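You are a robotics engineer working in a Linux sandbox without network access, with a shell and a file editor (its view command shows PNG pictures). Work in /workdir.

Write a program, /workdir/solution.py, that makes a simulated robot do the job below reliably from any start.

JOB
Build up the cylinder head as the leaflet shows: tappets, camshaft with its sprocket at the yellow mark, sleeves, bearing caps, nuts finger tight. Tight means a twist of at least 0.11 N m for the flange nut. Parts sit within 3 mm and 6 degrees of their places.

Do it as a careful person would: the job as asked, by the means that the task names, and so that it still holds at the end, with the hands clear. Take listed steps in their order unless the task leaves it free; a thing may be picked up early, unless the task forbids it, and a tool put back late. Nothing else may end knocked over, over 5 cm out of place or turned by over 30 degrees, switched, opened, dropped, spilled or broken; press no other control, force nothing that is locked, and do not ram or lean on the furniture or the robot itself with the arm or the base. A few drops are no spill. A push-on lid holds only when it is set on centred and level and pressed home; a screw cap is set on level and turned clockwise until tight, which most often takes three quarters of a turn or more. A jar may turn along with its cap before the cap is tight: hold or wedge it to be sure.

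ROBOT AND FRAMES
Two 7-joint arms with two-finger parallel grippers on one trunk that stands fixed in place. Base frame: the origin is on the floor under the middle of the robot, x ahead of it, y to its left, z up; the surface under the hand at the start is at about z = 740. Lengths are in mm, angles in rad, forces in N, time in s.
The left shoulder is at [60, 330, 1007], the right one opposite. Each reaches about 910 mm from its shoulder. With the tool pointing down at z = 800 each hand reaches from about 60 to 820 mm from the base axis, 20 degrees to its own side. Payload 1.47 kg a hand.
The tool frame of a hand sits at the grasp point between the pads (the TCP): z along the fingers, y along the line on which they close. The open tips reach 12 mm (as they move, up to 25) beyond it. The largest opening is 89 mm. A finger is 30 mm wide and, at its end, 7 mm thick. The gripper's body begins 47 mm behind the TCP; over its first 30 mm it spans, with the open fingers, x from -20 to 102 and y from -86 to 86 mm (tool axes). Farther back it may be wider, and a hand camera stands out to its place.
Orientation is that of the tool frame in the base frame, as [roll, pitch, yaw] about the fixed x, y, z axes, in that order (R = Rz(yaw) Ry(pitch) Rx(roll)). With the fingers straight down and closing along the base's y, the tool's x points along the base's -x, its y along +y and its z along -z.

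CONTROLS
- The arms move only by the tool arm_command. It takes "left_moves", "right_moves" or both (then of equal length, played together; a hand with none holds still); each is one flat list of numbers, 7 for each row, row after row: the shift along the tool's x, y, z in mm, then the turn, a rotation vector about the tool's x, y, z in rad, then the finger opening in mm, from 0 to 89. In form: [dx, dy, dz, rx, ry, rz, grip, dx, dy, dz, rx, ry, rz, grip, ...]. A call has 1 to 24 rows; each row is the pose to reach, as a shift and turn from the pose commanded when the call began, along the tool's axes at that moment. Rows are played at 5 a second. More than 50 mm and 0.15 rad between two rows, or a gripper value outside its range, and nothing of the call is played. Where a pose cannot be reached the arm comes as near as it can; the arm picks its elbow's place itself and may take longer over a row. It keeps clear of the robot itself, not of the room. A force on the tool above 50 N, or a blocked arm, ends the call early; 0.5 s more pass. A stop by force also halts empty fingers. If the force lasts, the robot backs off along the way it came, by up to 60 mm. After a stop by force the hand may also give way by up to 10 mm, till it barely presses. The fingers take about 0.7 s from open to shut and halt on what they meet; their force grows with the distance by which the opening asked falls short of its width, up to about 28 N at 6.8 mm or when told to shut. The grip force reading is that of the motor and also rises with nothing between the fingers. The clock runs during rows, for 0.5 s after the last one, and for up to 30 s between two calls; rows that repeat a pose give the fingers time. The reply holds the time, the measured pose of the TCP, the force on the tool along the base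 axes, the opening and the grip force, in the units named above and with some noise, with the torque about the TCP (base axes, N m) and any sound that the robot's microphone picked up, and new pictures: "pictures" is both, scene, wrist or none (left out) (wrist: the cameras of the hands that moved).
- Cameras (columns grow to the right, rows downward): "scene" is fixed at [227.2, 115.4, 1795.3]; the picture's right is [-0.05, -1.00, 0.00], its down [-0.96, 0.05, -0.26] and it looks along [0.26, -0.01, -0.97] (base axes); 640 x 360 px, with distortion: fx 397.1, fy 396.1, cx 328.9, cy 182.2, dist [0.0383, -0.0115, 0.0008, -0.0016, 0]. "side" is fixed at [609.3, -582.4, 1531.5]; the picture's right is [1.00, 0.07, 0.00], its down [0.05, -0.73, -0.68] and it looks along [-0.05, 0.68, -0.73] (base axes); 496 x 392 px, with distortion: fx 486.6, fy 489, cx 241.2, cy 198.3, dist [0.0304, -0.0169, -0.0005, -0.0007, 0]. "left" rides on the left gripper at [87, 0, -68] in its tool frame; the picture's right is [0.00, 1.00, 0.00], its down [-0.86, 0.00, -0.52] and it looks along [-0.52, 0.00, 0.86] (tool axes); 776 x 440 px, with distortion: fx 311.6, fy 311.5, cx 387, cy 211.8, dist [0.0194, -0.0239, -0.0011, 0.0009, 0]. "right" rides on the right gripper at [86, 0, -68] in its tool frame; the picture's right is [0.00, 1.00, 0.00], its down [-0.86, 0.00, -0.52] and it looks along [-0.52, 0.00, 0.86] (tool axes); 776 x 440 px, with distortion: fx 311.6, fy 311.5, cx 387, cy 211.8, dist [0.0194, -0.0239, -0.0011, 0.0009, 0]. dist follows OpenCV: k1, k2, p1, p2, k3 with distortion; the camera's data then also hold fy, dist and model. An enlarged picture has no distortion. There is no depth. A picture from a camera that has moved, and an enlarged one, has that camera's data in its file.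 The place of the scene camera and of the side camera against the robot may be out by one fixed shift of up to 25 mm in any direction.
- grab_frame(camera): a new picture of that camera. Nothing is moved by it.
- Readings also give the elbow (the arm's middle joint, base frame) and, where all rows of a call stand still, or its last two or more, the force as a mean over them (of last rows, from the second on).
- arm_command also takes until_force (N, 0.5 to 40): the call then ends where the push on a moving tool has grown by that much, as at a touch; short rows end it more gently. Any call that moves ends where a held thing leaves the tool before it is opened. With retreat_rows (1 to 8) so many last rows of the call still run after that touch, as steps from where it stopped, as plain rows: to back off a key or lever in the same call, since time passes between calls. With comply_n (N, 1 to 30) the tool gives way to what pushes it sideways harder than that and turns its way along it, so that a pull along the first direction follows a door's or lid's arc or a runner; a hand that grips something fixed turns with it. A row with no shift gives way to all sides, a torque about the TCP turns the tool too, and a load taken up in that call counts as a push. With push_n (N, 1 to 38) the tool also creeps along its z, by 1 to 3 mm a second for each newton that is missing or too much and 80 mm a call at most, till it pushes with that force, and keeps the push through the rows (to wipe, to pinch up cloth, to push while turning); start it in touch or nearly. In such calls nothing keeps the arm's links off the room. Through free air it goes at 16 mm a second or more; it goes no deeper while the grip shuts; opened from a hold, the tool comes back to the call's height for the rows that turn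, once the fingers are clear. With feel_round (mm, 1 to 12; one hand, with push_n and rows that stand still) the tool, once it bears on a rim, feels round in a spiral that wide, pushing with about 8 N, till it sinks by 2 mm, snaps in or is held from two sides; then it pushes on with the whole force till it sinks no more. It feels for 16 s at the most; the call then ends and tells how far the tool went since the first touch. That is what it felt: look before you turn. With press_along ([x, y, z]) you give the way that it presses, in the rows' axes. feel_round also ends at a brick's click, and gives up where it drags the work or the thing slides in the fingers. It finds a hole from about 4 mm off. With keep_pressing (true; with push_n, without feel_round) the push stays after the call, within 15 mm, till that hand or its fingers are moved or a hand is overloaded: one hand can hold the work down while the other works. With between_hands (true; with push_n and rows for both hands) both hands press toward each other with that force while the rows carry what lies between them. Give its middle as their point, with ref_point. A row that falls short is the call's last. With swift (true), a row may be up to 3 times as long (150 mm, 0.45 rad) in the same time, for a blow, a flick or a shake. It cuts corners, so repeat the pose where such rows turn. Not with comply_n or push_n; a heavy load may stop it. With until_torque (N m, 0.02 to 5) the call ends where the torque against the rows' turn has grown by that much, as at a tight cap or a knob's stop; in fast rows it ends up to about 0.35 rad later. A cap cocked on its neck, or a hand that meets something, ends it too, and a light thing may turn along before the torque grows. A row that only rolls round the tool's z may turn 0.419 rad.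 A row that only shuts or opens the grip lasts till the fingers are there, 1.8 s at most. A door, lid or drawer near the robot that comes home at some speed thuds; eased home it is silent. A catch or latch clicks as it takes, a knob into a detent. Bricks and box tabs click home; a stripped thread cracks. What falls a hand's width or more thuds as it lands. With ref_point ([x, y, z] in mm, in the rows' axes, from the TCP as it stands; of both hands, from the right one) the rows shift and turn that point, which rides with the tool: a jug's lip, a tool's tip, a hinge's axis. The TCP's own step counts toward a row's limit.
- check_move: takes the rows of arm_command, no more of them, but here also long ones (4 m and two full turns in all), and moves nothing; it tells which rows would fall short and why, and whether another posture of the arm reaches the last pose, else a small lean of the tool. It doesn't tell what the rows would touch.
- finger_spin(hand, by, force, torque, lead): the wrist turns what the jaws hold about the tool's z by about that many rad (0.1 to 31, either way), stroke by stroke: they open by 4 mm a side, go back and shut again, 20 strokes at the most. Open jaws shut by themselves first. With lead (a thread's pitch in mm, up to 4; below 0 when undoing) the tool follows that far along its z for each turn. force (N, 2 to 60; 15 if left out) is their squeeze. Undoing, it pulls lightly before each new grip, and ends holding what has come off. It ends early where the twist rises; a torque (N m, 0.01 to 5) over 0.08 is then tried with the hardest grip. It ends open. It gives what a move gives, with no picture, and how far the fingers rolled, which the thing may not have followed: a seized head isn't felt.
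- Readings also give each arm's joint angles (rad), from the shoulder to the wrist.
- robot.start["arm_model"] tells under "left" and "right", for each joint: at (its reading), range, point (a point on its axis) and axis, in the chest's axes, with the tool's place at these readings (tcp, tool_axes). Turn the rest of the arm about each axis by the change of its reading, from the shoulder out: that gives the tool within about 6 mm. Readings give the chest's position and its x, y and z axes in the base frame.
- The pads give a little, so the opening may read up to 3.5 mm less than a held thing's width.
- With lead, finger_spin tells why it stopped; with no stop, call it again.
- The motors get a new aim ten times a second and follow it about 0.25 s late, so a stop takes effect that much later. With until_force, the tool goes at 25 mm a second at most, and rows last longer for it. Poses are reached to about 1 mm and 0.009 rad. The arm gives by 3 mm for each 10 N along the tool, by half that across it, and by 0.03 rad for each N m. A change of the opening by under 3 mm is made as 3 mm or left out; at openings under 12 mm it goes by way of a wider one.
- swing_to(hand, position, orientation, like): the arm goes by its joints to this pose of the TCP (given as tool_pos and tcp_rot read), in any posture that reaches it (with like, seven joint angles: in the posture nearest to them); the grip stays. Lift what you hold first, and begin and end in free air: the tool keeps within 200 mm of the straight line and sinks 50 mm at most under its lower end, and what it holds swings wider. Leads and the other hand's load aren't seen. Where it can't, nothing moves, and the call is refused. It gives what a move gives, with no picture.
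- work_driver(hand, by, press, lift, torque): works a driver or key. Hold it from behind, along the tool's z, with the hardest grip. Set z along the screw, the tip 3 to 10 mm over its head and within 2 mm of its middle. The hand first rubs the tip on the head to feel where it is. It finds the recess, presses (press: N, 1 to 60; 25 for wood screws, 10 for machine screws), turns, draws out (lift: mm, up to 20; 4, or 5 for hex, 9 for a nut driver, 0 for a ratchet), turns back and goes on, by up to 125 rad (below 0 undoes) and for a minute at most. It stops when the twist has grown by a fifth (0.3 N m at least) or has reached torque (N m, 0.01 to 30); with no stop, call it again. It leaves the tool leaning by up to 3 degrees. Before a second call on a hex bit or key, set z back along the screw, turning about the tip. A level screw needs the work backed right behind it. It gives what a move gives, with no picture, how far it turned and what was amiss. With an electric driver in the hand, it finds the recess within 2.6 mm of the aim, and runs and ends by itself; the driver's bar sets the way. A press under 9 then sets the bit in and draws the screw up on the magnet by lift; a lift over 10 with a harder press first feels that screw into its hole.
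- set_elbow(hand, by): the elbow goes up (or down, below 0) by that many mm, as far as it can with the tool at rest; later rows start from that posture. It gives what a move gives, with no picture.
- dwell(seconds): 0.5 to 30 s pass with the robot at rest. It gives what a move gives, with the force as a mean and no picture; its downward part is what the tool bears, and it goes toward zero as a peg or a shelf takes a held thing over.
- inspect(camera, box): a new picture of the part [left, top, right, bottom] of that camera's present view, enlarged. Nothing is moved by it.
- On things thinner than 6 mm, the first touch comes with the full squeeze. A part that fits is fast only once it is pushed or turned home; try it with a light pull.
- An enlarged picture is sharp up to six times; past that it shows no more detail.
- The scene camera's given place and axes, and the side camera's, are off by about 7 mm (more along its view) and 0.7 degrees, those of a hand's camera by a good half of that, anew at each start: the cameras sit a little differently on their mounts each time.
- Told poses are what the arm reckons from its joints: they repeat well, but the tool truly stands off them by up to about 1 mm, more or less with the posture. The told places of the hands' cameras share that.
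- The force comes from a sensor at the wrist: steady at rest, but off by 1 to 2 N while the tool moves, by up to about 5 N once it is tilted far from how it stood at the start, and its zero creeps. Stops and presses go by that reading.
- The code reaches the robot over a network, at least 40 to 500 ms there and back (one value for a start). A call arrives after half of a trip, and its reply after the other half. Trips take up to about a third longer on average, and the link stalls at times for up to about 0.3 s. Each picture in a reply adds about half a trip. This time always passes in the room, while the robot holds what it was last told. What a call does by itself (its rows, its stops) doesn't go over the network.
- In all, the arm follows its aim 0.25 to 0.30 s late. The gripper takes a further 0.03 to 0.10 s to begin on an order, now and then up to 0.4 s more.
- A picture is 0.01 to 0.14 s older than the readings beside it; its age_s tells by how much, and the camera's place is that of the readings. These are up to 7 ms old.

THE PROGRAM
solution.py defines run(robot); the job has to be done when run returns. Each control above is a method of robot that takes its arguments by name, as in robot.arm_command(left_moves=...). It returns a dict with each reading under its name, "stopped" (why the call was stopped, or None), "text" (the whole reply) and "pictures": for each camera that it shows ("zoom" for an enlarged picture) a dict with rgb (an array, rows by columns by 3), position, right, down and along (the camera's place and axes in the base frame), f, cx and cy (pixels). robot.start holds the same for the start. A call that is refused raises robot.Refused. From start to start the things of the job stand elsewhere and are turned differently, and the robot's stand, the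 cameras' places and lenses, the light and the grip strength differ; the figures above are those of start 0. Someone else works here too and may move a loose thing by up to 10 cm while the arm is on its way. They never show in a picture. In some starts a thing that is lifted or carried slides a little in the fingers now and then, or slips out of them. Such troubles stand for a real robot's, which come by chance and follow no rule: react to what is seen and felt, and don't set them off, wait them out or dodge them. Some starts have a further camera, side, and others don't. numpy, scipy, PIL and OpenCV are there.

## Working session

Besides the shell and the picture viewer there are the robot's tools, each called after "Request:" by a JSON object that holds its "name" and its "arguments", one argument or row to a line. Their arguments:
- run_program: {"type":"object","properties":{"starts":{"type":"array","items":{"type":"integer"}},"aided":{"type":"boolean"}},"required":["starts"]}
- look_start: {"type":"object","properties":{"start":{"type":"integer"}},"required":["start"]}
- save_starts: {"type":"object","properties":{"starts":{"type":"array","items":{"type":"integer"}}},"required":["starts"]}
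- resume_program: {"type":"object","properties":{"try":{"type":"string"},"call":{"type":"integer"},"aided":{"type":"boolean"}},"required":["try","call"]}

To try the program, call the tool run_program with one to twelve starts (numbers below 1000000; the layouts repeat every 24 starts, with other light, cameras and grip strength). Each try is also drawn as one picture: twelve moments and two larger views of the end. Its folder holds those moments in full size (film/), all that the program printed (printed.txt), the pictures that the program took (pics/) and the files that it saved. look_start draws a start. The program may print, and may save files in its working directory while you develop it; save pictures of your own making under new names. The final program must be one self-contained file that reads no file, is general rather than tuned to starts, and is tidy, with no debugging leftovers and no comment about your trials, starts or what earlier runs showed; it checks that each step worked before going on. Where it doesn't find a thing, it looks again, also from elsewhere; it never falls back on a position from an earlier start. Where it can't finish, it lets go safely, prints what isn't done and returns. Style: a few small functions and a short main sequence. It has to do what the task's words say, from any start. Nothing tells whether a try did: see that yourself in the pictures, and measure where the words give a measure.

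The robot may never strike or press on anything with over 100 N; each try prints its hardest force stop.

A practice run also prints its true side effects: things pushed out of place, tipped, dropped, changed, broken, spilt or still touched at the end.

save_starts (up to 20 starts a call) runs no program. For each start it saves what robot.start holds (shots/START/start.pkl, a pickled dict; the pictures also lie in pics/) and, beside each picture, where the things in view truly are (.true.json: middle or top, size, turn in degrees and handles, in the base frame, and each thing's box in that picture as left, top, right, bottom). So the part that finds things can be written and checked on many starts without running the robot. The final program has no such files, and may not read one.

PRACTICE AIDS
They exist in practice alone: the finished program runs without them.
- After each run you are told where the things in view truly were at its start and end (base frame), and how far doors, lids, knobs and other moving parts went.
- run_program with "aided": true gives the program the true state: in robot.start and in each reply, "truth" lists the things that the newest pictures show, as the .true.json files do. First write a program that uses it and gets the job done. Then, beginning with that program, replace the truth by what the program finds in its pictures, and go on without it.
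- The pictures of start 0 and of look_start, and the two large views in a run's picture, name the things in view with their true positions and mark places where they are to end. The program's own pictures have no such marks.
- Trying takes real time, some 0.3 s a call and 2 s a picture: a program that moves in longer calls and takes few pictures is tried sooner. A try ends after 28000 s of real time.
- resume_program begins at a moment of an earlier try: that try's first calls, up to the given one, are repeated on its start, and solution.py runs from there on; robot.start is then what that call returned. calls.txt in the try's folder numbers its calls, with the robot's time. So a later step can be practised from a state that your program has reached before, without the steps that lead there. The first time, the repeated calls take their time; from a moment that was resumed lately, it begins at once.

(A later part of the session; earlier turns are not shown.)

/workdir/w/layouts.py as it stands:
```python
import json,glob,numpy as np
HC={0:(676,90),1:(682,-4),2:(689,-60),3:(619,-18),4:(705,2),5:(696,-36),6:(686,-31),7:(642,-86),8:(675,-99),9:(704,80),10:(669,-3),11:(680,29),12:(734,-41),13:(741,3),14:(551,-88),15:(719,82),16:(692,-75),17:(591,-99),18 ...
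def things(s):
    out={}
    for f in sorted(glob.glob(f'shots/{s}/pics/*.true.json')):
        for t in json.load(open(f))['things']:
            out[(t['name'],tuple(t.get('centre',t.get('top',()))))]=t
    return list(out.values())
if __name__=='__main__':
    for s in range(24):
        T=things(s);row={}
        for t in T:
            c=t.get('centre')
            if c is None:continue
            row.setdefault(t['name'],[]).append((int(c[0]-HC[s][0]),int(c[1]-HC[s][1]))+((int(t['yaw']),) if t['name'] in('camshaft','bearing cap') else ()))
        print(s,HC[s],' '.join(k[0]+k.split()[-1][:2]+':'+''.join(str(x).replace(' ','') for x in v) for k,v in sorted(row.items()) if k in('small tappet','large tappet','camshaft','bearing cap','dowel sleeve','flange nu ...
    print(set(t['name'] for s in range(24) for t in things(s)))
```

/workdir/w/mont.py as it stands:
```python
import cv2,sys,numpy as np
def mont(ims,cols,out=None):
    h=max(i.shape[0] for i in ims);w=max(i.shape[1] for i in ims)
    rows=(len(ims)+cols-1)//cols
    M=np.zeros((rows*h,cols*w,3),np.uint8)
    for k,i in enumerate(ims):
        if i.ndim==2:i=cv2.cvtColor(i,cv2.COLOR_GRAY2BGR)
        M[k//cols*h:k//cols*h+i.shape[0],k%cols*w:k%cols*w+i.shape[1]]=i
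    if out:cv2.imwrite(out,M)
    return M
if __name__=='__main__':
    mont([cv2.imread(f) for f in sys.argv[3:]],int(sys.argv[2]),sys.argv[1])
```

```bash
cd /workdir && cat src/f_work.py src/g_main.py src/zdebug.txt dbuild.py build.sh
```

```text
# ---------------------------------------------------------------- picking and placing

PINCHED = np.array([2, 1, 0.1, 0.005, 0.03, 0.01])    # how far a part can be from where the fingers took it, in tool axes
SLID = np.array([6, 1, 6, 0.005, 0.15, 0.01])         # the same once it has slid between the pads
ON_BENCH = np.array([2, 2, 1, 0.001, 0.001, 0.004])   # how far the head can be from where an arm reckons it
SEATED = np.array([0.7, 0.7, 5, 0.02, 0.02, 0.02])


def look_at(hand, shape, pose):
    size = norm(np.ptp(shape.edges[:, :3], axis=0))
    return hand.look(apply(pose, [0, 0, shape.face / 2]), min(250, 40 + 1.5 * size))


def holds(plan):
    return plan.hand.grip < plan.grasp.width and -4 < plan.hand.gap - plan.grasp.width < 1.5


def see_loose(cell, plan):
    """The part's exact pose, seen from just above it."""
    hand, part, known = plan.hand, plan.part, list(cell.loose)
    take_stock(hand, cell, part.pose[:3, 3], 120)
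    if cell.loose != known:
        raise Trouble("a part has been moved")
    cell.loose.remove(part)
    for pose, score in locate(look_at(hand, part.shape, plan.start), part.shape, plan.start, 8)[:1]:
        pose = frame(*pose[:3, 3], heading(plan.start)) if LOOKS.get(part.shape) == [0.0] else pose
        if score > 0.42 and abs(heading(inv(plan.start) @ pose)) < 0.3:
            return pose
    raise Trouble(f"the {part.shape.name} is no longer where it was")


def pick(cell, plan):
    """Take the part and lift it. Gives its pose in the tool's frame."""
    hand, grasp, name = plan.hand, plan.grasp, plan.part.shape.name
    hand.grip = grasp.width + 11
    hand.travel(raised(plan.start @ grasp.pose, 40))
    pose = see_loose(cell, plan)
    hand.settle(raised(pose @ grasp.pose, 25))
    if hand.feel(pose @ grasp.pose):
        raise Trouble(f"the fingers met something above the {name}")
    hand.set_grip(grasp.width - 13)
    if not holds(plan):
        raise Trouble(f"the fingers missed the {name}")
    held = inv(hand.pose) @ pose
    hand.move(raised(hand.aim, 20), step=7.0)
    cell.free_places.append(np.r_[pose[:2, 3], BENCH])
    return held


def see_held(plan, held):
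    """The part's pose in the tool's frame, as the camera sees it now."""
    hand, shape = plan.hand, plan.part.shape
    view, pads = look_at(hand, shape, hand.pose @ held), hand.pose @ frame(z=20)
    still, still_score = refine(view, shape, hand.pose @ held, PINCHED, 1.5, axes=pads)
    slid, slid_score = refine(view, shape, refine(view, shape, hand.pose @ held, SLID, 4.0, axes=pads)[0], SLID, 1.0, axes=pads)
    pose, score = (slid, slid_score) if slid_score > still_score + 0.1 and apart(slid, still) > 1.5 else (still, still_score)
    if score < 0.4 or not holds(plan):
        raise Trouble(f"the {shape.name} is not in the fingers as it was taken")
    return inv(hand.pose) @ pose


def see_head(cell, hand, view, blockers):
    """The head's pose in this picture, which takes out the arm's and the camera's own errors."""
    pose, score = refine(view, HEAD, hand.head, ON_BENCH, 2.0, cell.built(hand.head) + blockers)
    return pose if score > 0.4 else hand.head


def lower(plan, home):
    """Lower the part onto its seat until it may be let go; tells whether it went that far."""
    hand, release = plan.hand, home[2, 3] + plan.drop
    if hand.feel(raised(home, plan.drop)) and hand.pose[2, 3] > release + 1.5 and holds(plan):
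        hand.feel_round()
    DEBUG("home", (hand.pose - home)[:3, 3], "tool axes", to_twist(inv(home) @ hand.pose)[:3])
    if hand.pose[2, 3] < release - 1.5:
        hand.move(raised(hand.aim, release - hand.aim[2, 3]), step=5.0)
    return hand.pose[2, 3] < release + 1.5


def insert(cell, plan, held):
    """Line the part up over its seat and bring it on. Gives the head's pose and the part's in the tool."""
    hand, shape = plan.hand, plan.part.shape
    seat, entry = inv(cell.head) @ plan.goal, HANDLING[shape].entry
    hand.travel(raised(hand.head @ seat, entry + 10) @ inv(held), 30.0)
    for _ in range(3):
        held = see_held(plan, held)
        head = see_head(cell, hand, hand.look(apply(plan.goal, [0, 0, entry]), 220), shape.placed(hand.pose @ held))
        home = head @ seat @ inv(held)
        hand.settle(raised(home, entry + 3))
        if start_thread(hand, home, held) if shape is NUT else lower(plan, home):
            return head, held
        hand.move(raised(hand.aim, home[2, 3] + entry + 10 - hand.aim[2, 3]), raised(home, entry + 10), step=7.0)
    raise Trouble(f"the {shape.name} does not go onto its seat")


def let_go(plan):
    plan.hand.set_grip(plan.grasp.width + 7)
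    plan.hand.move(raised(plan.hand.aim, 45), step=10.0)


def set_down(cell, plan, place, held):
    """Stand the part on the bench."""
    hand = plan.hand
    hand.travel(raised(place, 15) @ inv(held), 30.0)
    held = see_held(plan, held)
    hand.settle(raised(place, 10) @ inv(held))
    hand.feel(raised(place, -4) @ inv(held), 3.0, 1.5)
    let_go(plan)
    cell.loose.append(Part(plan.part.shape, place))


def see_seated(cell, hand, seat):
    """How far the part is seen to stand above its seat; infinite if it is not there."""
    view = hand.look(apply(hand.head @ seat.pose, [0, 0, seat.shape.face]), 250 if seat.shape is CAMSHAFT else 150)
    head = see_head(cell, hand, view, seat.shape.placed(hand.head @ seat.pose))
    blockers = HEAD.placed(head) + cell.built(head)
    fits = [refine(view, seat.shape, raised(head @ seat.pose, by), SEATED, 1.5, blockers) for by in (0, 4, 8, 14)]
    pose, score = max(fits, key=lambda fit: fit[1])
    return (pose - head @ seat.pose)[2, 3] if score > 0.4 else np.inf


def press_home(cell, hand, head, seat):
    """Press on the part with the finger tips. Gives how far it is then felt to stand above its seat."""
    grasp = plan_press(cell, hand, seat)
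    if not grasp:
        return see_seated(cell, hand, seat)
    tool, hand.grip = head @ grasp.pose, 2 * grasp.width
    hand.travel(raised(tool, 25))
    if not hand.feel(raised(tool, 9)) and grasp.width:
        hand.set_grip(grasp.width)
    if not hand.feel(raised(tool, -4)):
        return -np.inf
    height = (hand.bear_down(HANDLING[seat.shape].push or 20.0) - tool)[2, 3]
    if height > 1.5:
        height = (hand.bear_down(45.0) - tool)[2, 3]
    hand.play([raised(hand.aim, 2)], [2 * grasp.width])
    hand.move(raised(hand.aim, 40), step=10.0)
    return height


# ---------------------------------------------------------------- turning a nut

PITCH = 1.25
TIGHT = 0.12   # N m beyond what the free thread takes


class Turning:
    """A hand on a nut that is on its stud. Angles count clockwise from where a stroke begins."""

    def __init__(self, hand, held, angle=0.0):
        nut = hand.aim @ held
        self.hand, self.angle, self.nut = hand, angle, frame(*nut[:3, 3], heading(nut) + angle)
        self.grasp = inv(self.nut @ frame(yaw=-angle)) @ hand.aim

    def path(self, angle, push=0.0):
        angles = np.linspace(self.angle, angle, 2 + int(abs(angle - self.angle) / 0.135))[1:]
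        return [raised(self.nut, -push - PITCH * a / (2 * np.pi)) @ frame(yaw=-a) @ self.grasp for a in angles]

    def turn(self, by, push=0.0, **options):
        """Turn on, at most to the end of the stroke; tells whether that was stopped."""
        if self.angle > STROKE - 0.03:
            self.grip_anew()
        stopped = self.hand.play(self.path(min(STROKE, self.angle + by), push), **options)
        self.angle = -heading(inv(self.nut) @ self.hand.aim @ inv(self.grasp))
        DEBUG("turn", "a %.1f" % np.degrees(self.angle), (self.hand.pose @ inv(self.grasp))[:3, 3], self.nut[:3, 3], "tw %.2f" % self.twist(), self.hand.reading("wrist_force"), self.hand.gap, self.hand.reading("finger_force"), stopped)
        return stopped

    def grip_anew(self):
        """Open, go back by one flat and shut again; the side load tells where the stud really is."""
        self.nut = frame(*0.1 * self.hand.reading("wrist_force")[:2], -PITCH / 6) @ self.nut
        back = self.path(0.0)
        stopped = self.hand.play([self.hand.aim] + back + back[-1:] * 2, [22.0] * (len(back) + 2) + [0.0])
        self.angle = 0.0
        if stopped or not 10 < self.hand.gap < 15.5:
            raise Trouble("the fingers lost the nut")

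    def twist(self):
        """The torque on the tool about the stud."""
        lever = (self.hand.pose - self.nut)[:3, 3] / 1000
        return self.hand.reading("torque")[2] + np.cross(lever, self.hand.reading("wrist_force"))[2]


def start_thread(hand, home, held):
    """Set the nut on its stud and turn it by one flat; tells whether it then holds against a light pull."""
    if not hand.feel(raised(home, 4), 4.0, 1.5):
        return False
    Turning(hand, held).turn(STROKE, push=3.0)
    resting = raised(hand.aim, 3)
    hand.play([resting] * 2)
    load = hand.reading("wrist_force")[2]
    hand.play([raised(resting, 4)] * 3)
    load -= hand.reading("wrist_force")[2]
    DEBUG("pull", load, (hand.pose - resting)[:3, 3])
    if load > 2:
        hand.play([resting] * 2)
    return load > 2


def screw_down(hand, held):
    """Run the started nut down and tighten it; tells whether the twist was reached."""
    turning, free = Turning(hand, held, STROKE), []
    for stroke in range(55):
        snug = turning.turn(STROKE, until_torque=0.15)
        free.append((turning.twist(), hand.gap))
        twist, gap = np.median(free, axis=0)
        if snug or turning.twist() > twist + 0.08:
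            twists = []
            for _ in range(5):
                turning.turn(np.radians(4))
                twists.append(turning.twist() - twist)
            DEBUG("TIGHT?", stroke, np.array(twists), "free", twist, gap, hand.gap)
            if np.mean(twists[2:]) > TIGHT or hand.gap > gap + 0.9:
                return np.mean(twists[2:]) > 0.09
    return False


# ---------------------------------------------------------------- one part from the bench to its seat

def recover(cell, plan, held):
    """After a step that failed: stand the part where it was if it is still held, then look about."""
    hand = plan.hand
    if held is not None and holds(plan):
        set_down(cell, plan, plan.start, held)
        return
    here = hand.pose[:3, 3]
    hand.set_grip(plan.grasp.width + 11)
    for place in here, plan.start[:3, 3]:
        survey(cell, *apply(inv(cell.head), place)[:2])
        if norm((here - plan.start[:3, 3])[:2]) < 100:
            break


def fetch(cell, seat):
    """Bring a part onto the seat, still held. Gives the plan, the head's pose and the part's in the tool."""
    for _ in range(8):
        plan, held = choose(cell, seat), None
        cell.clear_for(plan.hand).park()
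        try:
            held = pick(cell, plan)
            if not plan.on_bench:
                return plan, *insert(cell, plan, held)
            set_down(cell, plan, plan.goal, held)
        except Trouble as trouble:
            failure = trouble
            recover(cell, plan, held)
    raise failure


def mount(cell, seat):
    plan, head, held = fetch(cell, seat)
    hand, handling = plan.hand, HANDLING[seat.shape]
    tight = seat.shape is not NUT or screw_down(hand, held)
    let_go(plan)
    height = np.inf if handling.push else see_seated(cell, hand, seat)
    if abs(height) > 2 and handling.presses:
        height = press_home(cell, hand, head, seat)
        see_seated(cell, hand, seat)
    if abs(height) > 3 or not tight:
        raise Trouble(f"the {seat.shape.name} is not {'home' if tight else 'tight'}")
    cell.mounted.append(seat)

# ---------------------------------------------------------------- the job

def seats():
    """The parts on their seats, in the head's frame and in the leaflet's order."""
    places = [(SMALL_TAPPET if radius < 15 else LARGE_TAPPET, x, 0) for x, radius in BORES.items()] + [(CAMSHAFT, 0, 0)]
    places += [(SLEEVE, x, -STUD_Y) for x in TOWERS] + [(CAP, x, 0) for x in TOWERS]
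    places += [(NUT, x, y) for y in (STUD_Y, -STUD_Y) for x in TOWERS]
    return [Part(shape, frame(x, y, SEAT_HEIGHTS[shape])) for shape, x, y in places]


def get_ready(cell):
    for hand in cell.hands:
        hand.swing_to_rest()
    cell.head = find_head(cell.hands[1])
    for hand in cell.hands[::-1]:
        calibrate(cell.clear_for(hand), cell.head)
    cell.head = cell.hands[0].head
    for lookout in LOOKOUTS[:4]:
        survey(cell, *lookout)


def run(robot):
    cell = Cell(robot)
    get_ready(cell)
    for seat in seats():
        mount(cell, seat)
    for hand in cell.hands:
        hand.park()

# ======== debug hooks ========
import pickle,time,sys,base64,traceback,os
np.set_printoptions(precision=2,suppress=True,linewidth=190)
LOG=open('log.txt','w');T0=time.time();CALLS=[0];NPIC=[0];ROBOT=[None]
def log(*a):print(f'[{CALLS[0]}]',*a,file=LOG,flush=True)
DEBUG=log
def tw(p):return to_twist(p)*[1,1,1,57.3,57.3,57.3]
class Counting:
    def __init__(s,r):s.r=r;s.start=r.start;s.Refused=r.Refused
    def __getattr__(s,n):
        f=getattr(s.r,n)
        def g(**k):
            r=f(**k);CALLS[0]+=1;s.last=r;return r
        return g
_vi=View.__init__
def vi(self,picture,correction,fingers=()):
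    _vi(self,picture,correction);self.fingers=list(fingers);self.picture=picture;self.correction=correction
View.__init__=vi
_refine=refine
SHOW={'see_held','see_head','see_seated','see_loose'}
def overlay(view,shape,pose,blockers,name):
    im=view.picture['rgb'][:,:,::-1].copy()
    for u in view.project(shape.visible(pose,view.eye,view.fingers+list(blockers))[0]):
        if abs(u).max()<2000:cv2.circle(im,(int(u[0]*16),int(u[1]*16)),14,(0,255,0),-1,cv2.LINE_AA,4)
    cv2.putText(im,name,(5,15),0,.5,(0,0,255),1);cv2.imwrite(name+'.jpg',im)
def refine(view,shape,guess,slack=LEVEL,span=1.5,blockers=(),axes=None):
    pose,score=_refine(view,shape,guess,slack,span,blockers,axes)
    f=sys._getframe(1);names=[f.f_code.co_name,f.f_back.f_code.co_name]
    who=next((n for n in names if n in SHOW),None)
    if who:
        a=guess if axes is None else axes
        log('  fit',who,shape.name,'d',tw(inv(a)@pose@inv(guess)@a),'score %.2f'%score)
        name='v%04d_%s'%(CALLS[0],who)
        if who=='see_held' or score>getattr(view,'best',-1):
            view.best=score;overlay(view,shape,pose,blockers,name)
            pickle.dump(dict(pic={k:v for k,v in view.picture.items() if k!='rgb'},corr=view.correction,fingers=[(s.pose,s.half,s.radius) for s in view.fingers],
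              blockers=[(s.pose,s.half,s.radius) for s in blockers],shape=shape.name,guess=getattr(view,'guess0',guess),pose=pose,axes=axes,png=cv2.imencode('.png',view.picture['rgb'])[1]),open(name+'.pkl','wb'))
        view.guess0=getattr(view,'guess0',guess)
    return pose,score
_play=Hand.play
def play(self,poses,grips=None,**o):
    r=_play(self,poses,grips,**o);who=sys._getframe(1).f_code.co_name
    if r or who not in('move','turn','grip_anew','set_grip'):log('  play',who,self.side[0],len(poses),'err',(self.pose-poses[-1])[:3,3],'z %.1f'%self.pose[2,3],'F',self.reading('wrist_force'),'T',self.reading('torque'),'gap',self.gap,(self.reply['stopped'] or '')[:75], 'SOUND '+self.reply['text'][self.reply['text'].find('sound'):][:80].replace('\n',' ') if 'sound' in self.reply['text'] else '')
    return r
Hand.play=play
def wrap(name,before=None,after=None):
    f=globals()[name]
    def g(*a,**k):
        if before:before(*a,**k)
        try:r=f(*a,**k)
        except Trouble as e:
            if not getattr(e,'told',0):log('TROUBLE in',name,e);print('TROUBLE',CALLS[0],name,e);e.told=1
            raise
        if after:after(r,*a,**k)
        return r
    globals()[name]=g
def ang(p):return np.degrees(angles_of(p)).round()
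wrap('pick',lambda c,p:log('PICK',p.part.shape.name,p.hand.side,'at',p.start[:2,3],ang(p.start@p.grasp.pose),'->',(inv(c.head)@p.goal)[:2,3].round(),ang(p.goal@p.grasp.pose),'drop',p.drop,'comfort %.0f %.0f'%(p.hand.comfort(p.start@p.grasp.pose),p.hand.comfort(p.goal@p.grasp.pose)),'t %.0f'%(time.time()-T0)))
wrap('insert',None,lambda r,c,p,*a:log('INSERTED joints',p.hand.reading('joint angles')))
wrap('press_home',None,lambda r,*a:log('PRESSED',np.round(r,2)))
wrap('set_down',lambda c,p,pl,h:log('SETDOWN',pl[:3,3]))
wrap('recover',lambda c,p,h:log('RECOVER',p.hand.pose[:3,3],p.hand.gap,p.hand.reply['text'][p.hand.reply['text'].find('chest axes'):][60:],[(t['name'],t.get('centre'),t.get('tilt')) for t in getattr(ROBOT[0],'last',{}).get('truth',[]) if t['name'].endswith(p.part.shape.name)]))
wrap('choose')
wrap('see_seated',None,lambda r,*a:log('SEATED',np.round(r,2)))
wrap('calibrate',None,lambda r,h,g:log('CAL',h.side,h.head[:3,3],np.degrees(heading(h.head)).round(2),tw(h.correction)))
wrap('fit_head',None,lambda r,h,g,p:log('  fit_head',h.side,r[1][:3,3],np.degrees(heading(r[1])).round(2),round(r[2],2)))
wrap('take_stock',None,lambda r,h,c,*a:log('STOCK',[(p.shape.name[:3],*p.pose[:2,3].astype(int).tolist()) for p in c.loose]))
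SH={s.name:s for s in(SMALL_TAPPET,LARGE_TAPPET,SLEEVE,CAP,NUT,CAMSHAFT)}
def checkpoint(cell):
    st=dict(call=CALLS[0],free=cell.free_places,head=cell.head,loose=[(p.shape.name,p.pose) for p in cell.loose],mounted=[(p.shape.name,p.pose) for p in cell.mounted],rest=[(s.pose,s.half,s.radius) for s in cell.rest],
      hands=[dict(head=h.head,correction=h.correction,mount=h.mount,grip=h.grip,lens={k:v for k,v in h.lens.picture.items() if k!='rgb'}) for h in cell.hands])
    pickle.dump(st,open('cp%02d.pkl'%len(cell.mounted),'wb'));log('CHECKPOINT',len(cell.mounted),'call',CALLS[0],'t %.0f'%(time.time()-T0))
wrap('get_ready',None,lambda r,c:checkpoint(c))
def after_mount(r,c,s):
    checkpoint(c)
    if len(c.mounted)>=STOP:raise SystemExit
wrap('mount',None,after_mount)
_run=run
def restore(robot):
    st=pickle.loads(base64.b64decode(RESUME));CALLS[0]=st['call']
    robot.start=dict(robot.start);robot.start['pictures']={s:dict(h['lens'],rgb=np.zeros((440,776,3),np.uint8)) for s,h in zip(('left','right'),st['hands'])}
    robot.start.setdefault('chest position',[0,0,1006.9])
    if 'left_tool_pos' not in robot.start or 'right_tool_pos' not in robot.start:
        r=robot.dwell(seconds=.5);robot.start.update({k:v for k,v in r.items() if k!='pictures'})
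    cell=Cell(robot);cell.head=st['head'];cell.free_places=st.get('free',[]);cell.loose=[Part(SH[n],p) for n,p in st['loose']];cell.mounted=[Part(SH[n],p) for n,p in st['mounted']];cell.rest=[Solid(*s) for s in st['rest']]
    for h,d in zip(cell.hands,st['hands']):h.head,h.correction,h.mount,h.grip=d['head'],d['correction'],d['mount'],d['grip']
    return cell
def run(robot):
    robot=ROBOT[0]=Counting(robot)
    try:
        if RESUME:
            cell=restore(robot)
            if 'experiment' in globals():return experiment(cell)
            for seat in seats()[len(cell.mounted):]:mount(cell,seat)
        else:_run(robot)
    except SystemExit:pass
    except Trouble:log(traceback.format_exc())
    print('real %.0f s'%(time.time()-T0))
#!/usr/bin/env python3
# dbuild.py [stop=N] [resume=run/cpNN.pkl] [extra=file]
import sys,glob,base64,pickle,py_compile
o=dict(a.split('=') for a in sys.argv[1:])
s=''.join(open(f).read() for f in sorted(glob.glob('/workdir/src/[a-z]_*.py')))
r=''
if 'resume' in o:b=open(o['resume'],'rb').read();r=base64.b64encode(b).decode();print('resume at call',pickle.loads(b)['call'])
s+=f"\nSTOP={o.get('stop',99)}\nRESUME={r!r}\n"+open('/workdir/src/zdebug.txt').read()
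if 'extra' in o:s+=open(o['extra']).read()
open('/workdir/solution.py','w').write(s);py_compile.compile('/workdir/solution.py',doraise=True)
#!/bin/sh
# ./build.sh [debug files...]
cd /workdir && cat src/[a-z]_*.py "$@" > solution.py && python3 -m py_compile solution.py && wc -l solution.py
```

```bash
cd /workdir && cat src/b_vision.py && ls runs | tail -30 && cat w/plan1.py w/ed.py
```

```text
# ---------------------------------------------------------------- vision

class View:
    """One picture of a hand camera. `told` is the camera's pose as reported, `pose` as corrected."""

    def __init__(self, picture, correction):
        self.rgb = cv2.GaussianBlur(picture["rgb"].astype(np.float32), (0, 0), 0.8)
        self.told = frame(*picture["position"])
        self.told[:3, :3] = Rotation.from_matrix(np.c_[picture["right"], picture["down"], picture["along"]]).as_matrix()
        self.pose = self.told @ correction
        self.eye = self.pose[:3, 3]
        self.focal = np.array([picture["f"], picture.get("fy", picture["f"])])
        self.centre = np.array([picture["cx"], picture["cy"]])
        self.size = np.array(self.rgb.shape[1::-1])
        self.lens = np.zeros(5) if picture.get("dist") is None else picture["dist"]
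        self.fingers = []

    def project(self, points, pose=None):
        local = apply(inv(self.pose if pose is None else pose), points)
        x, y = np.clip(local[:, :2] / np.maximum(local[:, 2:], 1.0), -1.5, 1.5).T
        k1, k2, p1, p2, k3 = self.lens
        r2 = x * x + y * y
        bulge = 1 + r2 * (k1 + r2 * (k2 + r2 * k3))
        bent = np.c_[x * bulge + 2 * p1 * x * y + p2 * (r2 + 2 * x * x), y * bulge + 2 * p2 * x * y + p1 * (r2 + 2 * y * y)]
        return bent * self.focal + self.centre

    def inside(self, pixels, margin=4):
        return ((pixels > margin) & (pixels < self.size - 1 - margin)).all(-1)

    def pixel_size(self, point):
        return apply(inv(self.pose), point)[2] / self.focal[0]

    def colours(self, pixels):
        return np.stack([map_coordinates(self.rgb[..., c], [pixels[..., 1], pixels[..., 0]], order=1, mode="nearest")
                         for c in range(3)], -1)

    def from_above(self, centre, half, step):
        """The level square about `centre` as if seen from straight above (columns x, rows y)."""
        ticks = np.arange(-int(half / step), int(half / step) + 1) * step
        x, y = np.meshgrid(ticks, ticks)
        pixels = self.project(centre + np.c_[x.ravel(), y.ravel(), np.zeros(x.size)]).reshape(*x.shape, 2)
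        blur = step / self.pixel_size(centre) / 2
        rgb = cv2.GaussianBlur(self.rgb, (0, 0), blur) if blur > 0.7 else self.rgb
        return cv2.remap(rgb, pixels.astype(np.float32), None, cv2.INTER_LINEAR), self.inside(pixels), ticks

    def covered(self, solids, centre, ticks, margin=0):
        """Which cells of such a square the solids hide."""
        step, mask = ticks[1] - ticks[0], np.zeros((len(ticks),) * 2, np.uint8)
        for solid in solids:
            rays = solid.skin(1000) - self.eye
            points = self.eye + rays * (centre[2] - self.eye[2]) / np.minimum(rays[:, 2:], -5)
            cells = np.round(((points - centre)[:, :2] - ticks[0]) / step).astype(np.int32)
            cv2.fillConvexPoly(mask, cv2.convexHull(cells), 1)
        return cv2.dilate(mask, np.ones((1 + 2 * int(margin / step),) * 2, np.uint8)) > 0


def edge_field(rgb):
    """Edge directions as doubled-angle vectors, of length near 1 at a clear edge in brightness and colour."""
    total = 0
    for layer, contrast in (rgb.mean(2), 6.0), (rgb[..., 0] - rgb[..., 2], 6.0):
        dx, dy = (cv2.Sobel(layer, cv2.CV_32F, *order) / 8 for order in ((1, 0), (0, 1)))
        total = total + np.array([dx * dx - dy * dy, 2 * dx * dy]) / (dx * dx + dy * dy + contrast ** 2) / 2
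    return total


def search(view, shape, guess, half, turns=(0.0,), step=None, count=1, blockers=()):
    """Slide and turn the shape's edges over the picture, up to `half` from `guess`; the best poses."""
    centre = apply(guess, [0, 0, shape.face])
    radius = norm(shape.edges[:, :3] - [0, 0, shape.face], axis=1).max() * 1.2
    step = max(step or radius / 120, view.pixel_size(centre))
    rgb, valid, ticks = view.from_above(centre, half + radius, step)
    edges = edge_field(rgb) * cv2.erode(valid.astype(np.uint8), None)
    reach = int(radius / step)
    best, best_turn = np.full(valid.shape, -1.0), np.zeros(valid.shape)
    pivot = frame(*guess[:3, 3])
    for turn in turns:
        points, directions = shape.visible(pivot @ frame(yaw=turn) @ inv(pivot) @ guess, view.eye, blockers)
        start, end = (view.eye + (p - view.eye) * (centre[2] - view.eye[2]) / (p[:, 2:] - view.eye[2])
                      for p in (points, points + directions / 10))
        angle = 2 * np.arctan2(*(end - start)[:, 1::-1].T)
        cells = np.clip(np.round((start - centre)[:, :2] / step).astype(int) + reach, 0, 2 * reach)
        score = np.zeros(valid.shape)
        for layer, weights in zip(edges, (-np.cos(angle), -np.sin(angle))):
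            kernel = np.zeros((2 * reach + 1,) * 2, np.float32)
            np.add.at(kernel, (cells[:, 1], cells[:, 0]), weights / max(len(points), 1))
            score += cv2.filter2D(layer.astype(np.float32), -1, kernel, borderType=cv2.BORDER_CONSTANT)
        best_turn[score > best] = turn
        best = np.maximum(best, score)
    best[~valid | (np.maximum(*np.meshgrid(abs(ticks), abs(ticks))) > half)] = -1
    rows, columns = np.nonzero((best == maximum_filter(best, max(3, int(10 / step)))) & (best > 0.1))
    order = np.argsort(-best[rows, columns])[:count]
    return [frame(ticks[c], ticks[r]) @ pivot @ frame(yaw=best_turn[r, c]) @ inv(pivot) @ guess
            for r, c in zip(rows[order], columns[order])]


def edge_offsets(view, pixels, normals, span):
    """How far along its normal the clearest near edge lies from each pixel; nan where there is none."""
    steps = np.arange(-span - 1, span + 1.01, 0.5)
    line = pixels[:, None] + normals[:, None] * steps[:, None]
    along = normals[:, None, ::-1] * [1, -1]
    profile = np.mean([view.colours(line + k * along) for k in (-1.5, 0, 1.5)], 0)
    slope = norm(profile[:, 2:] - profile[:, :-2], axis=2)
    before, here, after = slope[:, :-2], slope[:, 1:-1], slope[:, 2:]
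    peaks = (here >= before) & (here > after) & (here > 4.0)
    merit = peaks * here / (here + 12.0) * np.exp(-(steps[2:-2] / span) ** 2)
    pick = np.arange(len(pixels)), merit.argmax(1)
    exact = (before[pick] - after[pick]) / np.minimum(before[pick] - 2 * here[pick] + after[pick], -1e-6) / 4
    return np.where(peaks[pick], steps[2:-2][pick[1]] + exact, np.nan)


LEVEL = np.array([5, 5, 0, 0, 0, 0.2])   # how far a fit may shift (mm) and turn (rad) a level part
FREE = np.array([5, 5, 5, 0.1, 0.1, 0.1])


def refine(view, shape, guess, slack=LEVEL, span=1.5, blockers=(), axes=None):
    """Fit the shape's edges to the picture, with `slack` along and about `axes` (its own if left out).

    Gives the pose and the share of the edges that were found."""
    axes = guess if axes is None else axes
    twist, pixel = np.zeros(6), view.pixel_size(guess[:3, 3])
    points, directions = shape.visible(guess, view.eye, view.fingers + list(blockers))
    shown = view.inside(view.project(points)) & (norm(np.cross(directions, unit(points - view.eye)), axis=1) > 0.3)
    points, directions = points[shown], directions[shown]
    if len(points) < 20:
        return guess, 0.0
    along = unit(view.project(points + directions / 10) - view.project(points))
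    normals, local = along[:, ::-1] * [-1, 1], apply(inv(axes), points)

    def pixels_at(twist):
        return view.project(apply(axes @ from_twist(twist * slack), local))

    for width in np.geomspace(max(span / pixel, 2.5), 2.0, 5):
        pixels = pixels_at(twist)
        offsets = edge_offsets(view, pixels, normals, width)
        found = np.isfinite(offsets)
        jacobian = np.stack([((pixels_at(twist + d) - pixels) * normals).sum(1) / 0.01 for d in np.eye(6) * 0.01], 1)[found]
        change = np.zeros(6)
        for _ in range(5):
            weights = 0.2 / (1 + ((offsets[found] - jacobian @ change) / (width / 3)) ** 2)
            change = np.linalg.solve(jacobian.T * weights @ jacobian + np.eye(6), jacobian.T * weights @ offsets[found] - twist)
        twist += change
    offsets = edge_offsets(view, pixels_at(twist), normals, 3.0 + 0.3 / pixel)
    return axes @ from_twist(twist * slack) @ inv(axes) @ guess, float(np.mean(np.abs(offsets) < 0.7 + 0.15 / pixel))

007_start20
007_start22
008_start0
008_start1
008_start10
008_start2
008_start3
008_start4
008_start5
008_start6
008_start7
008_start8
008_start9
009_start1
009_start12
009_start17
009_start5
010_start0
011_start0
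012_start0
013_start0
014_start0
015_start0
016_start0
017_start0
018_start0
019_start0
020_start0
021_start0
022_start0
import sys,time,pickle,glob;sys.path.insert(0,'w')
for f in sorted(glob.glob('src/[a-z]_*.py')):exec(open(f).read())
import layouts
np.set_printoptions(precision=1,suppress=True,linewidth=170)
NAME={'small tappet':SMALL_TAPPET,'large tappet':LARGE_TAPPET,'dowel sleeve':SLEEVE,'bearing cap':CAP,'flange nut':NUT,'camshaft':CAMSHAFT}
class R:pass
def make(s):
    r=R();r.start=pickle.load(open(f'shots/{s}/start.pkl','rb'));c=Cell(r)
    for t in layouts.things(s):
        if t['name'] in NAME:
            p=frame(*t['centre'][:2],BENCH,np.radians(t['yaw']))
            if t['name']=='camshaft':p=p@frame(-15.5,0,34);c.rest=[x.moved(p) for x in CAMSHAFT_REST];yaw=t['yaw']
            if t['name']=='flange nut':p=p@frame(yaw=np.pi/6)
            c.loose.append(Part(NAME[t['name']],p))
    c.head=frame(*layouts.HC[s],BENCH,np.radians(-90+(yaw+90)*.6));return c
def survey(*a):pass
if __name__=='__main__':
  for s in map(int,sys.argv[1:]):
    c=make(s);row=[];t=time.time()
    for seat in seats():
        for leg in range(3):
            try:pl=choose(c,seat)
            except Trouble as e:
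                row.append(seat.shape.name[:3]+':NONE('+str(e)[-8:]+')');ps=[p for p in c.loose if p.shape is seat.shape]
                if ps:c.loose.remove(ps[0])
                break
            cost=plan_move(c,pl.part,pl.goal if pl.on_bench else c.head@seat.pose)[0]
            a,b=[np.degrees(angles_of(x@pl.grasp.pose)) for x in(pl.start,pl.goal)];c.loose.remove(pl.part)
            if seat.shape is not CAMSHAFT:c.free_places.append(pl.start[:3,3])
            row.append(f"{'*'*int(pl.on_bench)}{seat.shape.name[:2]}:{pl.hand.side[0]}{max(abs(a[:2])):.0f}d{pl.drop}c{cost:.0f}")
            if not pl.on_bench:
                if HANDLING[seat.shape].push:
                    g=plan_press(c,pl.hand,seat);row[-1]+='P'+('NONE' if g is None else '%.0f'%np.degrees(angles_of(g.pose)[1]))
                break
            c.loose.append(Part(seat.shape,pl.goal))
        c.mounted.append(seat)
    print(s,' '.join(row),'t%.0f'%(time.time()-t),flush=True)
def sub(f,a,b,n=1):
    f='/workdir/src/'+f;s=open(f).read();assert s.count(a)==n,(f,a,s.count(a));open(f,'w').write(s.replace(a,b))
```

```bash
cd /workdir && ./dbuild.py resume=runs/016_start0/cp07.pkl
```

```text
resume at call 189
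```

Request:
{"name": "resume_program", "arguments": {
  "try": "016_start0",
  "call": 189,
  "aided": true
}}

```text
start 0: the program ran to its end; ended at 463 s after 83 calls; force stops 0; side effects: none; picture: runs/023_start0/film.png
truly, at the start (base frame, mm): small tappet middle [468.0, 260.0, 754.0], turned 34.0 degrees; large tappet middle [439.0, 50.0, 754.0], turned 5.0 degrees; large tappet middle [467.0, -10.0, 754.0], turned -71.0 degrees; small tappet middle [419.0, 204.0, 754.0], turned -128.0 degrees; small tappet middle [472.0, 105.0, 754.0], turned -176.0 degrees; large tappet middle [500.0, -145.0, 754.0], turned -95.0 degrees; camshaft middle [544.0, 51.0, 774.0], turned -87.0 degrees; dowel sleeve middle [457.0, 325.0, 748.0], turned -48.0 degrees; bearing cap middle [615.0, 351.0, 750.0], turned -121.0 degrees; dowel sleeve middle [555.0, 277.0, 748.0], turned 46.0 degrees; bearing cap middle [747.0, 364.0, 750.0], turned 74.0 degrees; flange nut middle [615.0, -173.0, 746.0], turned 3.0 degrees; flange nut middle [611.0, -133.0, 746.0], turned -50.0 degrees; flange nut middle [670.0, -209.0, 746.0], turned -29.0 degrees; flange nut middle [590.0, -211.0, 746.0], turned 65.0 degrees; camshaft rest middle [542.0, 67.0, 757.0], turned -87.0 degrees
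truly, at the end (base frame, mm): small tappet middle [674.0, 208.0, 815.0], turned 49.0 degrees; large tappet middle [675.0, 171.0, 815.0], turned -24.0 degrees; large tappet middle [677.0, 109.0, 815.0], turned -116.0 degrees; small tappet middle [680.0, 9.0, 815.0], turned -170.0 degrees; small tappet middle [678.0, 70.0, 815.0], turned 119.0 degrees; large tappet middle [681.0, -29.0, 815.0], turned -167.0 degrees; camshaft middle [678.0, 75.0, 849.0], turned -88.0 degrees; dowel sleeve middle [590.0, 64.0, 746.0], turned 149.0 degrees; bearing cap middle [615.0, 351.0, 750.0], turned -121.0 degrees; dowel sleeve middle [650.0, 139.0, 853.0], turned 54.0 degrees; bearing cap middle [747.0, 364.0, 750.0], turned 74.0 degrees; flange nut middle [615.0, -173.0, 746.0], turned 3.0 degrees; flange nut middle [611.0, -133.0, 746.0], turned -50.0 degrees; flange nut middle [670.0, -209.0, 746.0], turned -29.0 degrees; flange nut middle [590.0, -211.0, 746.0], turned 65.0 degrees; leaflet middle [888.0, 5.0, 873.0], turned -97.0 degrees
TROUBLE 236 insert the left arm was stopped in row 15 (left hand): the held thing left the tool; the commanded pose is now the measured one
TROUBLE 272 choose no sleeve was found
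real 218 s
```

```bash
cd /workdir && cut -c1-230 runs/023_start0/log.txt | head -90; ls runs/023_start0 runs/023_start0/pics | head -100 | tr '\n' ' '
```

```text
[191] PICK sleeve left at [554.26 276.76] [ -0.   0. -10.] -> [-50. -26.] [-0.  0.  2.] drop 8 comfort 41 86 t 15
[193] STOCK [('sle', 554, 276), ('sle', 456, 325), ('bea', 614, 351), ('bea', 746, 365), ('nut', 588, -210), ('nut', 613, -172), ('nut', 609, -132), ('nut', 669, -208)]
[194]   fit see_loose sleeve d [-0.01 -0.04  0.    0.    0.    1.14] score 0.99
[196]   play settle l 2 err [-0.32  0.8  -0.92] z 796.0 F [-0.4 -0.1  0.1] T [ 0.02 -0.06  0.  ] gap 22.8  
[197]   play <genexpr> l 11 err [-0.62  0.6  -0.62] z 771.3 F [-0.2 -0.3 -0.3] T [ 0.04 -0.02  0.01] gap 22.8  
[201]   fit see_held sleeve d [-0.26 -0.75 -0.02 -0.01  0.69 -0.  ] score 0.87
[201]   fit see_held sleeve d [ 0.38 -0.72 -0.64 -0.02  0.35 -0.  ] score 0.86
[201]   fit see_held sleeve d [-0.01 -0.02  0.01 -0.02 -0.01  0.  ] score 0.79
[202]   fit see_head head d [0.07 0.24 0.06 0.01 0.01 0.11] score 0.84
[204]   play <genexpr> l 12 err [-0.1  -0.13  0.41] z 884.4 F [-0.5 -0.3  0. ] T [ 0.05 -0.07  0.  ] gap 12.0  
[204] home [-0.1  -0.13  8.41] tool axes [-0.24  0.13 -8.41]
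[204] INSERTED joints [ 0.12  0.61  0.26  1.45 -0.16  1.12  0.44]
[208]   play <genexpr> l 7 err [-0.34  0.25 -0.51] z 892.5 F [-0.7 -0.3 -0.1] T [ 0.05 -0.1   0.  ] gap 18.7  
[210]   play <genexpr> l 6 err [ 0.36 -0.25  6.19] z 886.2 F [-0.4 -0.6  0.3] T [ 0.02 -0.1   0.  ] gap 8.4 stopped in row 6 (left hand): the force on the tool changed by as much as w 
[211]   play bear_down l 2 err [0.2  0.05 3.8 ] z 886.0 F [-2.8  0.2  5.2] T [ 0.04 -0.07  0.  ] gap 8.9  
[212]   play bear_down l 2 err [ 0.9 -0.3  7.4] z 885.6 F [-4.   0.7  9.8] T [ 0.08 -0.09  0.02] gap 9.6  
[213]   play bear_down l 2 err [ 1.7  -0.48 11.3 ] z 885.5 F [-4.6  0.4 13.5] T [ 0.08 -0.11  0.02] gap 9.6  
[214]   play bear_down l 2 err [ 2.75 -0.38 14.1 ] z 884.3 F [-4.7  0.8 17.3] T [ 0.1  -0.15  0.02] gap 10.1  
[215]   play bear_down l 2 err [ 3.62 -0.68 17.4 ] z 883.6 F [-5.3  1.1 21.3] T [ 0.12 -0.17  0.04] gap 10.1  
[216]   play bear_down l 2 err [ 4.85 -0.95 21.2 ] z 883.4 F [-6.3  1.7 25.9] T [ 0.16 -0.18  0.05] gap 10.1  
[217]   play bear_down l 2 err [ 6.23 -1.38 25.1 ] z 883.3 F [-5.2  2.1 30.1] T [ 0.14 -0.29  0.03] gap 10.1  
[218]   play bear_down l 2 err [ 7.43 -1.8  28.7 ] z 882.9 F [-5.9  1.8 35.1] T [ 0.11 -0.3   0.02] gap 10.1  
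[219]   play bear_down l 2 err [ 8.8  -2.15 32.04] z 882.8 F [-3.9  1.7 37.3] T [ 0.14 -0.38 -0.01] gap 10.1  
[220]   play bear_down l 2 err [ 9.68 -2.58 34.16] z 882.8 F [-5.8  2.4 40.2] T [ 0.12 -0.36 -0.01] gap 10.1  
[221]   play bear_down l 7 err [-0.7  0.2 -0.6] z 885.6 F [-0.5 -1.4 -1.4] T [-0.03 -0.11  0.07] gap 7.7 stopped in row 7 (left hand): the held thing left the tool; the commanded p 
[222]   play press_home l 1 err [ 0.  -0.5  0.7] z 888.3 F [-0.4 -0.1  0. ] T [ 0.01 -0.05 -0.01] gap 18.5  
[223] PRESSED -1.21
[224]   fit see_head head d [ 0.06  0.04 -0.15  0.04 -0.01  0.02] score 0.90
[224]   fit see_seated sleeve d [-0.08 -0.    0.96 -0.09 -0.39  0.  ] score 0.93
[224]   fit see_seated sleeve d [ 0.   -0.11  1.87  0.03 -0.05  0.  ] score 0.63
[224]   fit see_seated sleeve d [ 0.11  0.03 -1.71 -0.06 -0.19 -0.  ] score 0.56
[224]   fit see_seated sleeve d [-0.06 -0.   -0.91  0.26 -0.   -0.  ] score 0.43
[224] SEATED 0.96
[224] CHECKPOINT 8 call 224 t 94
[226] PICK sleeve left at [456.42 325.27] [  -0.   -8. -110.] -> [ 50. -26.] [ -0.  -8. -28.] drop 12 comfort 33 74 t 104
[229] STOCK [('sle', 456, 325), ('bea', 614, 351), ('bea', 746, 365), ('nut', 588, -210), ('nut', 613, -172), ('nut', 609, -132), ('nut', 669, -208)]
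[230]   fit see_loose sleeve d [-0.06  0.05  0.    0.    0.   -3.59] score 0.99
[232]   play settle l 2 err [0.74 0.35 0.41] z 797.6 F [-0.9  0.3  0.1] T [-0.05 -0.11  0.01] gap 22.3  
[233]   play <genexpr> l 11 err [ 0.84  0.35 -0.59] z 771.6 F [-0.8 -0.3  0.1] T [ 0.05 -0.1   0.01] gap 22.3  
[236]   play move l 22 err [-75.84 112.66  33.25] z 955.2 F [-0.8 -0.1 -0.3] T [ 0.01 -0.13  0.02] gap 0.0 stopped in row 15 (left hand): the held thing left the tool; the commanded  
[236] TROUBLE in insert the left arm was stopped in row 15 (left hand): the held thing left the tool; the commanded pose is now the measured one
[236] RECOVER [576.1 153.3 955.2] 0.0 001, 1.0]]
heard: thud, thud
stopped in row 15 (left hand): the held thing left the tool; the commanded pose is now the measured one [('dowel sleeve', [598.0, 60.0, 746.0], 90), ('dowel sleeve', [650.0, 139.0, 853.0], 2)]
[239] STOCK [('bea', 614, 351), ('bea', 746, 365), ('nut', 588, -210), ('nut', 613, -172), ('nut', 609, -132), ('nut', 669, -208)]
[242] STOCK [('bea', 614, 351), ('bea', 746, 365), ('nut', 588, -210), ('nut', 613, -172), ('nut', 609, -132), ('nut', 669, -208)]
[244] STOCK [('bea', 614, 351), ('bea', 746, 365), ('nut', 588, -210), ('nut', 613, -172), ('nut', 609, -132), ('nut', 669, -208)]
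[246] STOCK [('bea', 614, 351), ('bea', 746, 365), ('nut', 588, -210), ('nut', 613, -172), ('nut', 609, -132), ('nut', 669, -208)]
[250] STOCK [('bea', 614, 351), ('bea', 746, 365), ('nut', 588, -210), ('nut', 613, -172), ('nut', 609, -132), ('nut', 669, -208)]
[252] STOCK [('bea', 614, 351), ('bea', 746, 365), ('nut', 588, -210), ('nut', 613, -172), ('nut', 609, -132), ('nut', 669, -208)]
[256] STOCK [('bea', 614, 351), ('bea', 746, 365), ('nut', 588, -210), ('nut', 613, -172), ('nut', 609, -132), ('nut', 669, -208)]
[260] STOCK [('bea', 614, 351), ('bea', 746, 365), ('nut', 588, -210), ('nut', 613, -172), ('nut', 609, -132), ('nut', 669, -208)]
[264] STOCK [('bea', 614, 351), ('bea', 746, 365), ('nut', 588, -210), ('nut', 613, -172), ('nut', 609, -132), ('nut', 669, -208)]
[268] STOCK [('bea', 614, 351), ('bea', 746, 365), ('nut', 588, -210), ('nut', 613, -172), ('nut', 609, -132), ('nut', 669, -208)]
[272] STOCK [('bea', 614, 351), ('bea', 746, 365), ('nut', 588, -210), ('nut', 613, -172), ('nut', 609, -132), ('nut', 669, -208)]
[272] TROUBLE in choose no sleeve was found
[272] Traceback (most recent call last):
  File "solution.py", line 1324, in run
    for seat in seats()[len(cell.mounted):]:mount(cell,seat)
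                                            ~~~~~^^^^^^^^^^^
  File "solution.py", line 1280, in g
    try:r=f(*a,**k)
          ~^^^^^^^^
  File "solution.py", line 1187, in mount
    plan, head, held = fetch(cell, seat)
                       ~~~~~^^^^^^^^^^^^
  File "solution.py", line 1173, in fetch
    plan, held = choose(cell, seat), None
                 ~~~~~~^^^^^^^^^^^^
  File "solution.py", line 1280, in g
    try:r=f(*a,**k)
          ~^^^^^^^^
  File "solution.py", line 921, in choose
    goal, parts = cell.head @ seat.pose, candidates(cell, seat.shape)
                                         ~~~~~~~~~~^^^^^^^^^^^^^^^^^^
  File "solution.py", line 747, in candidates
    raise Trouble(f"no {shape.name} was found")
<run_path>.Trouble: no sleeve was found

runs/023_start0: calls.txt cp08.pkl film film.png log.txt pics printed.txt solution.py v0194_see_loose.jpg v0194_see_loose.pkl v0201_see_held.jpg v0201_see_held.pkl v0202_see_head.jpg v0202_see_head.pkl v0224_see_head.jpg v0224_see_head.pkl v0224_see_seated.jpg v0224_see_seated.pkl v0230_see_loose.jpg v0230_see_loose.pkl  runs/023_start0/pics: 229_zoom.json 229_zoom.png 233_left.json 233_left.png 234_zoom.json 234_zoom.png 242_zoom.json 242_zoom.png 243_zoom.json 243_zoom.png 267_zoom.json 267_zoom.png 271_left.json 271_left.png 272_zoom.json 272_zoom.png 273_zoom.json 273_zoom.png 283_left.json 283_left.png 285_left.json 285_left.png 286_zoom.json 286_zoom.png 288_left.json 288_left.png 290_left.json 290_left.png 295_right.json 295_right.png 297_right.json 297_right.png 301_left.json 301_left.png 305_right.json 305_right.png 310_left.json 310_left.png 314_right.json 314_right.png 318_left.json 318_left.png 
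```

```bash
cd /workdir && python3 w/mont.py w/m.png 2 runs/023_start0/pics/283_left.png runs/023_start0/pics/286_zoom.png runs/023_start0/pics/295_right.png runs/023_start0/pics/301_left.png; tail -50 runs/023_start0/calls.txt | cut -c1-150 | head -20; cat runs/023_start0/printed.txt
```

```text
223 374.2 s arm_command
224 374.3 s inspect
225 380.9 s arm_command
226 381.8 s swing_to
227 386.9 s arm_command
228 386.9 s grab_frame
229 387.1 s inspect
230 387.5 s inspect
231 388.6 s arm_command
232 389.6 s arm_command
233 392.5 s arm_command
234 393.6 s arm_command
235 394.8 s arm_command
236 398.3 s arm_command
237 399.4 s arm_command
238 402.6 s arm_command
239 402.7 s grab_frame
240 405.3 s arm_command
241 405.4 s grab_frame
242 405.5 s inspect
TROUBLE 236 insert the left arm was stopped in row 15 (left hand): the held thing left the tool; the commanded pose is now the measured one
TROUBLE 272 choose no sleeve was found
real 218 s
```

View /workdir/w/m.png

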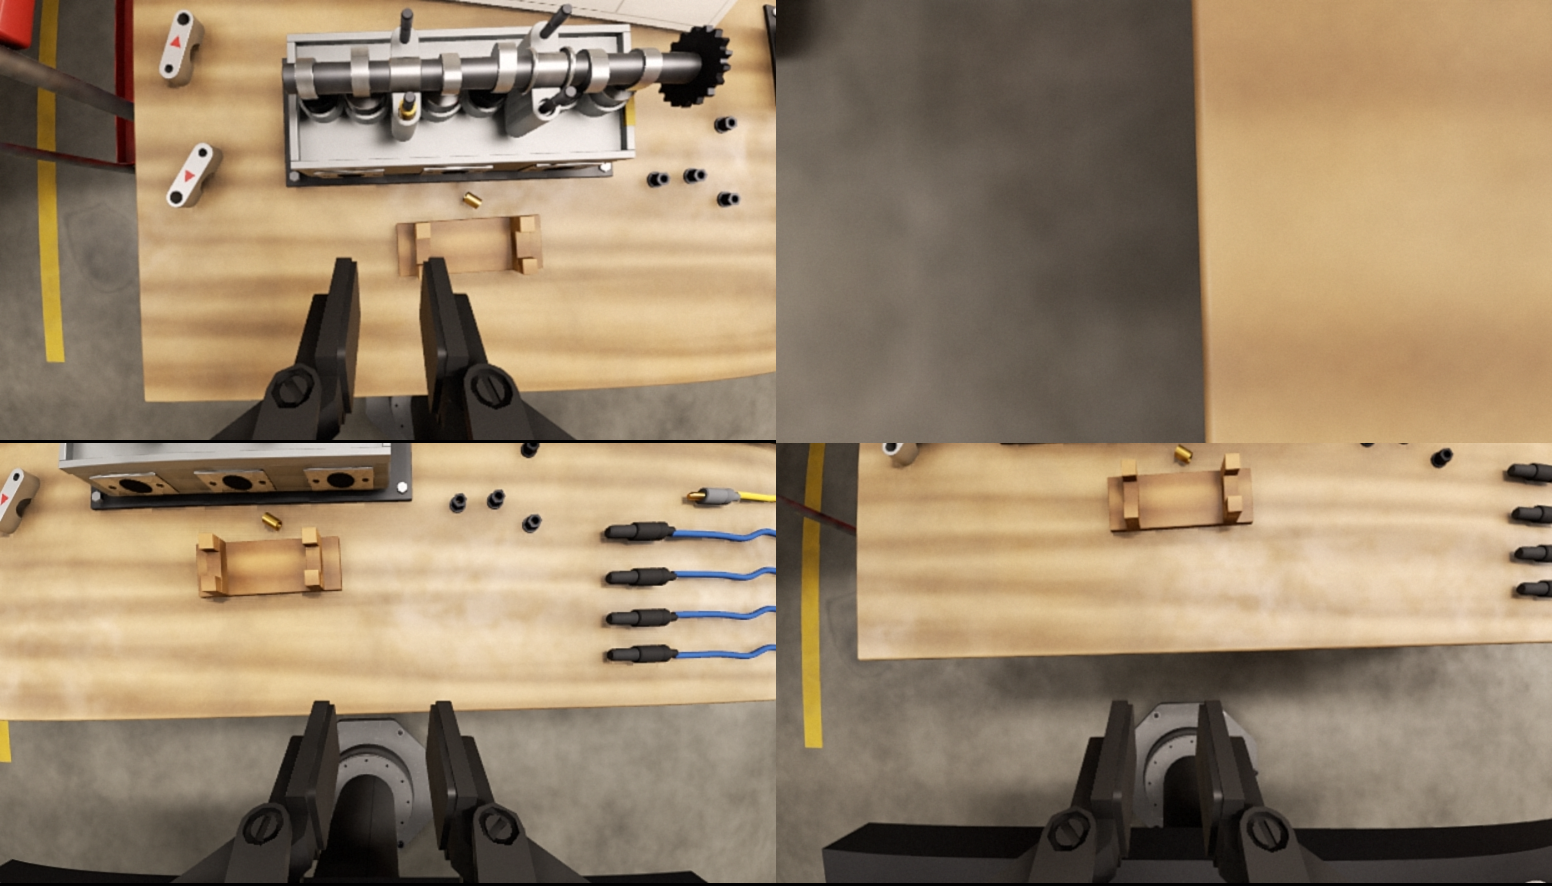

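```bash
cd /workdir
./dbuild.py
```

```text
(no output)
```

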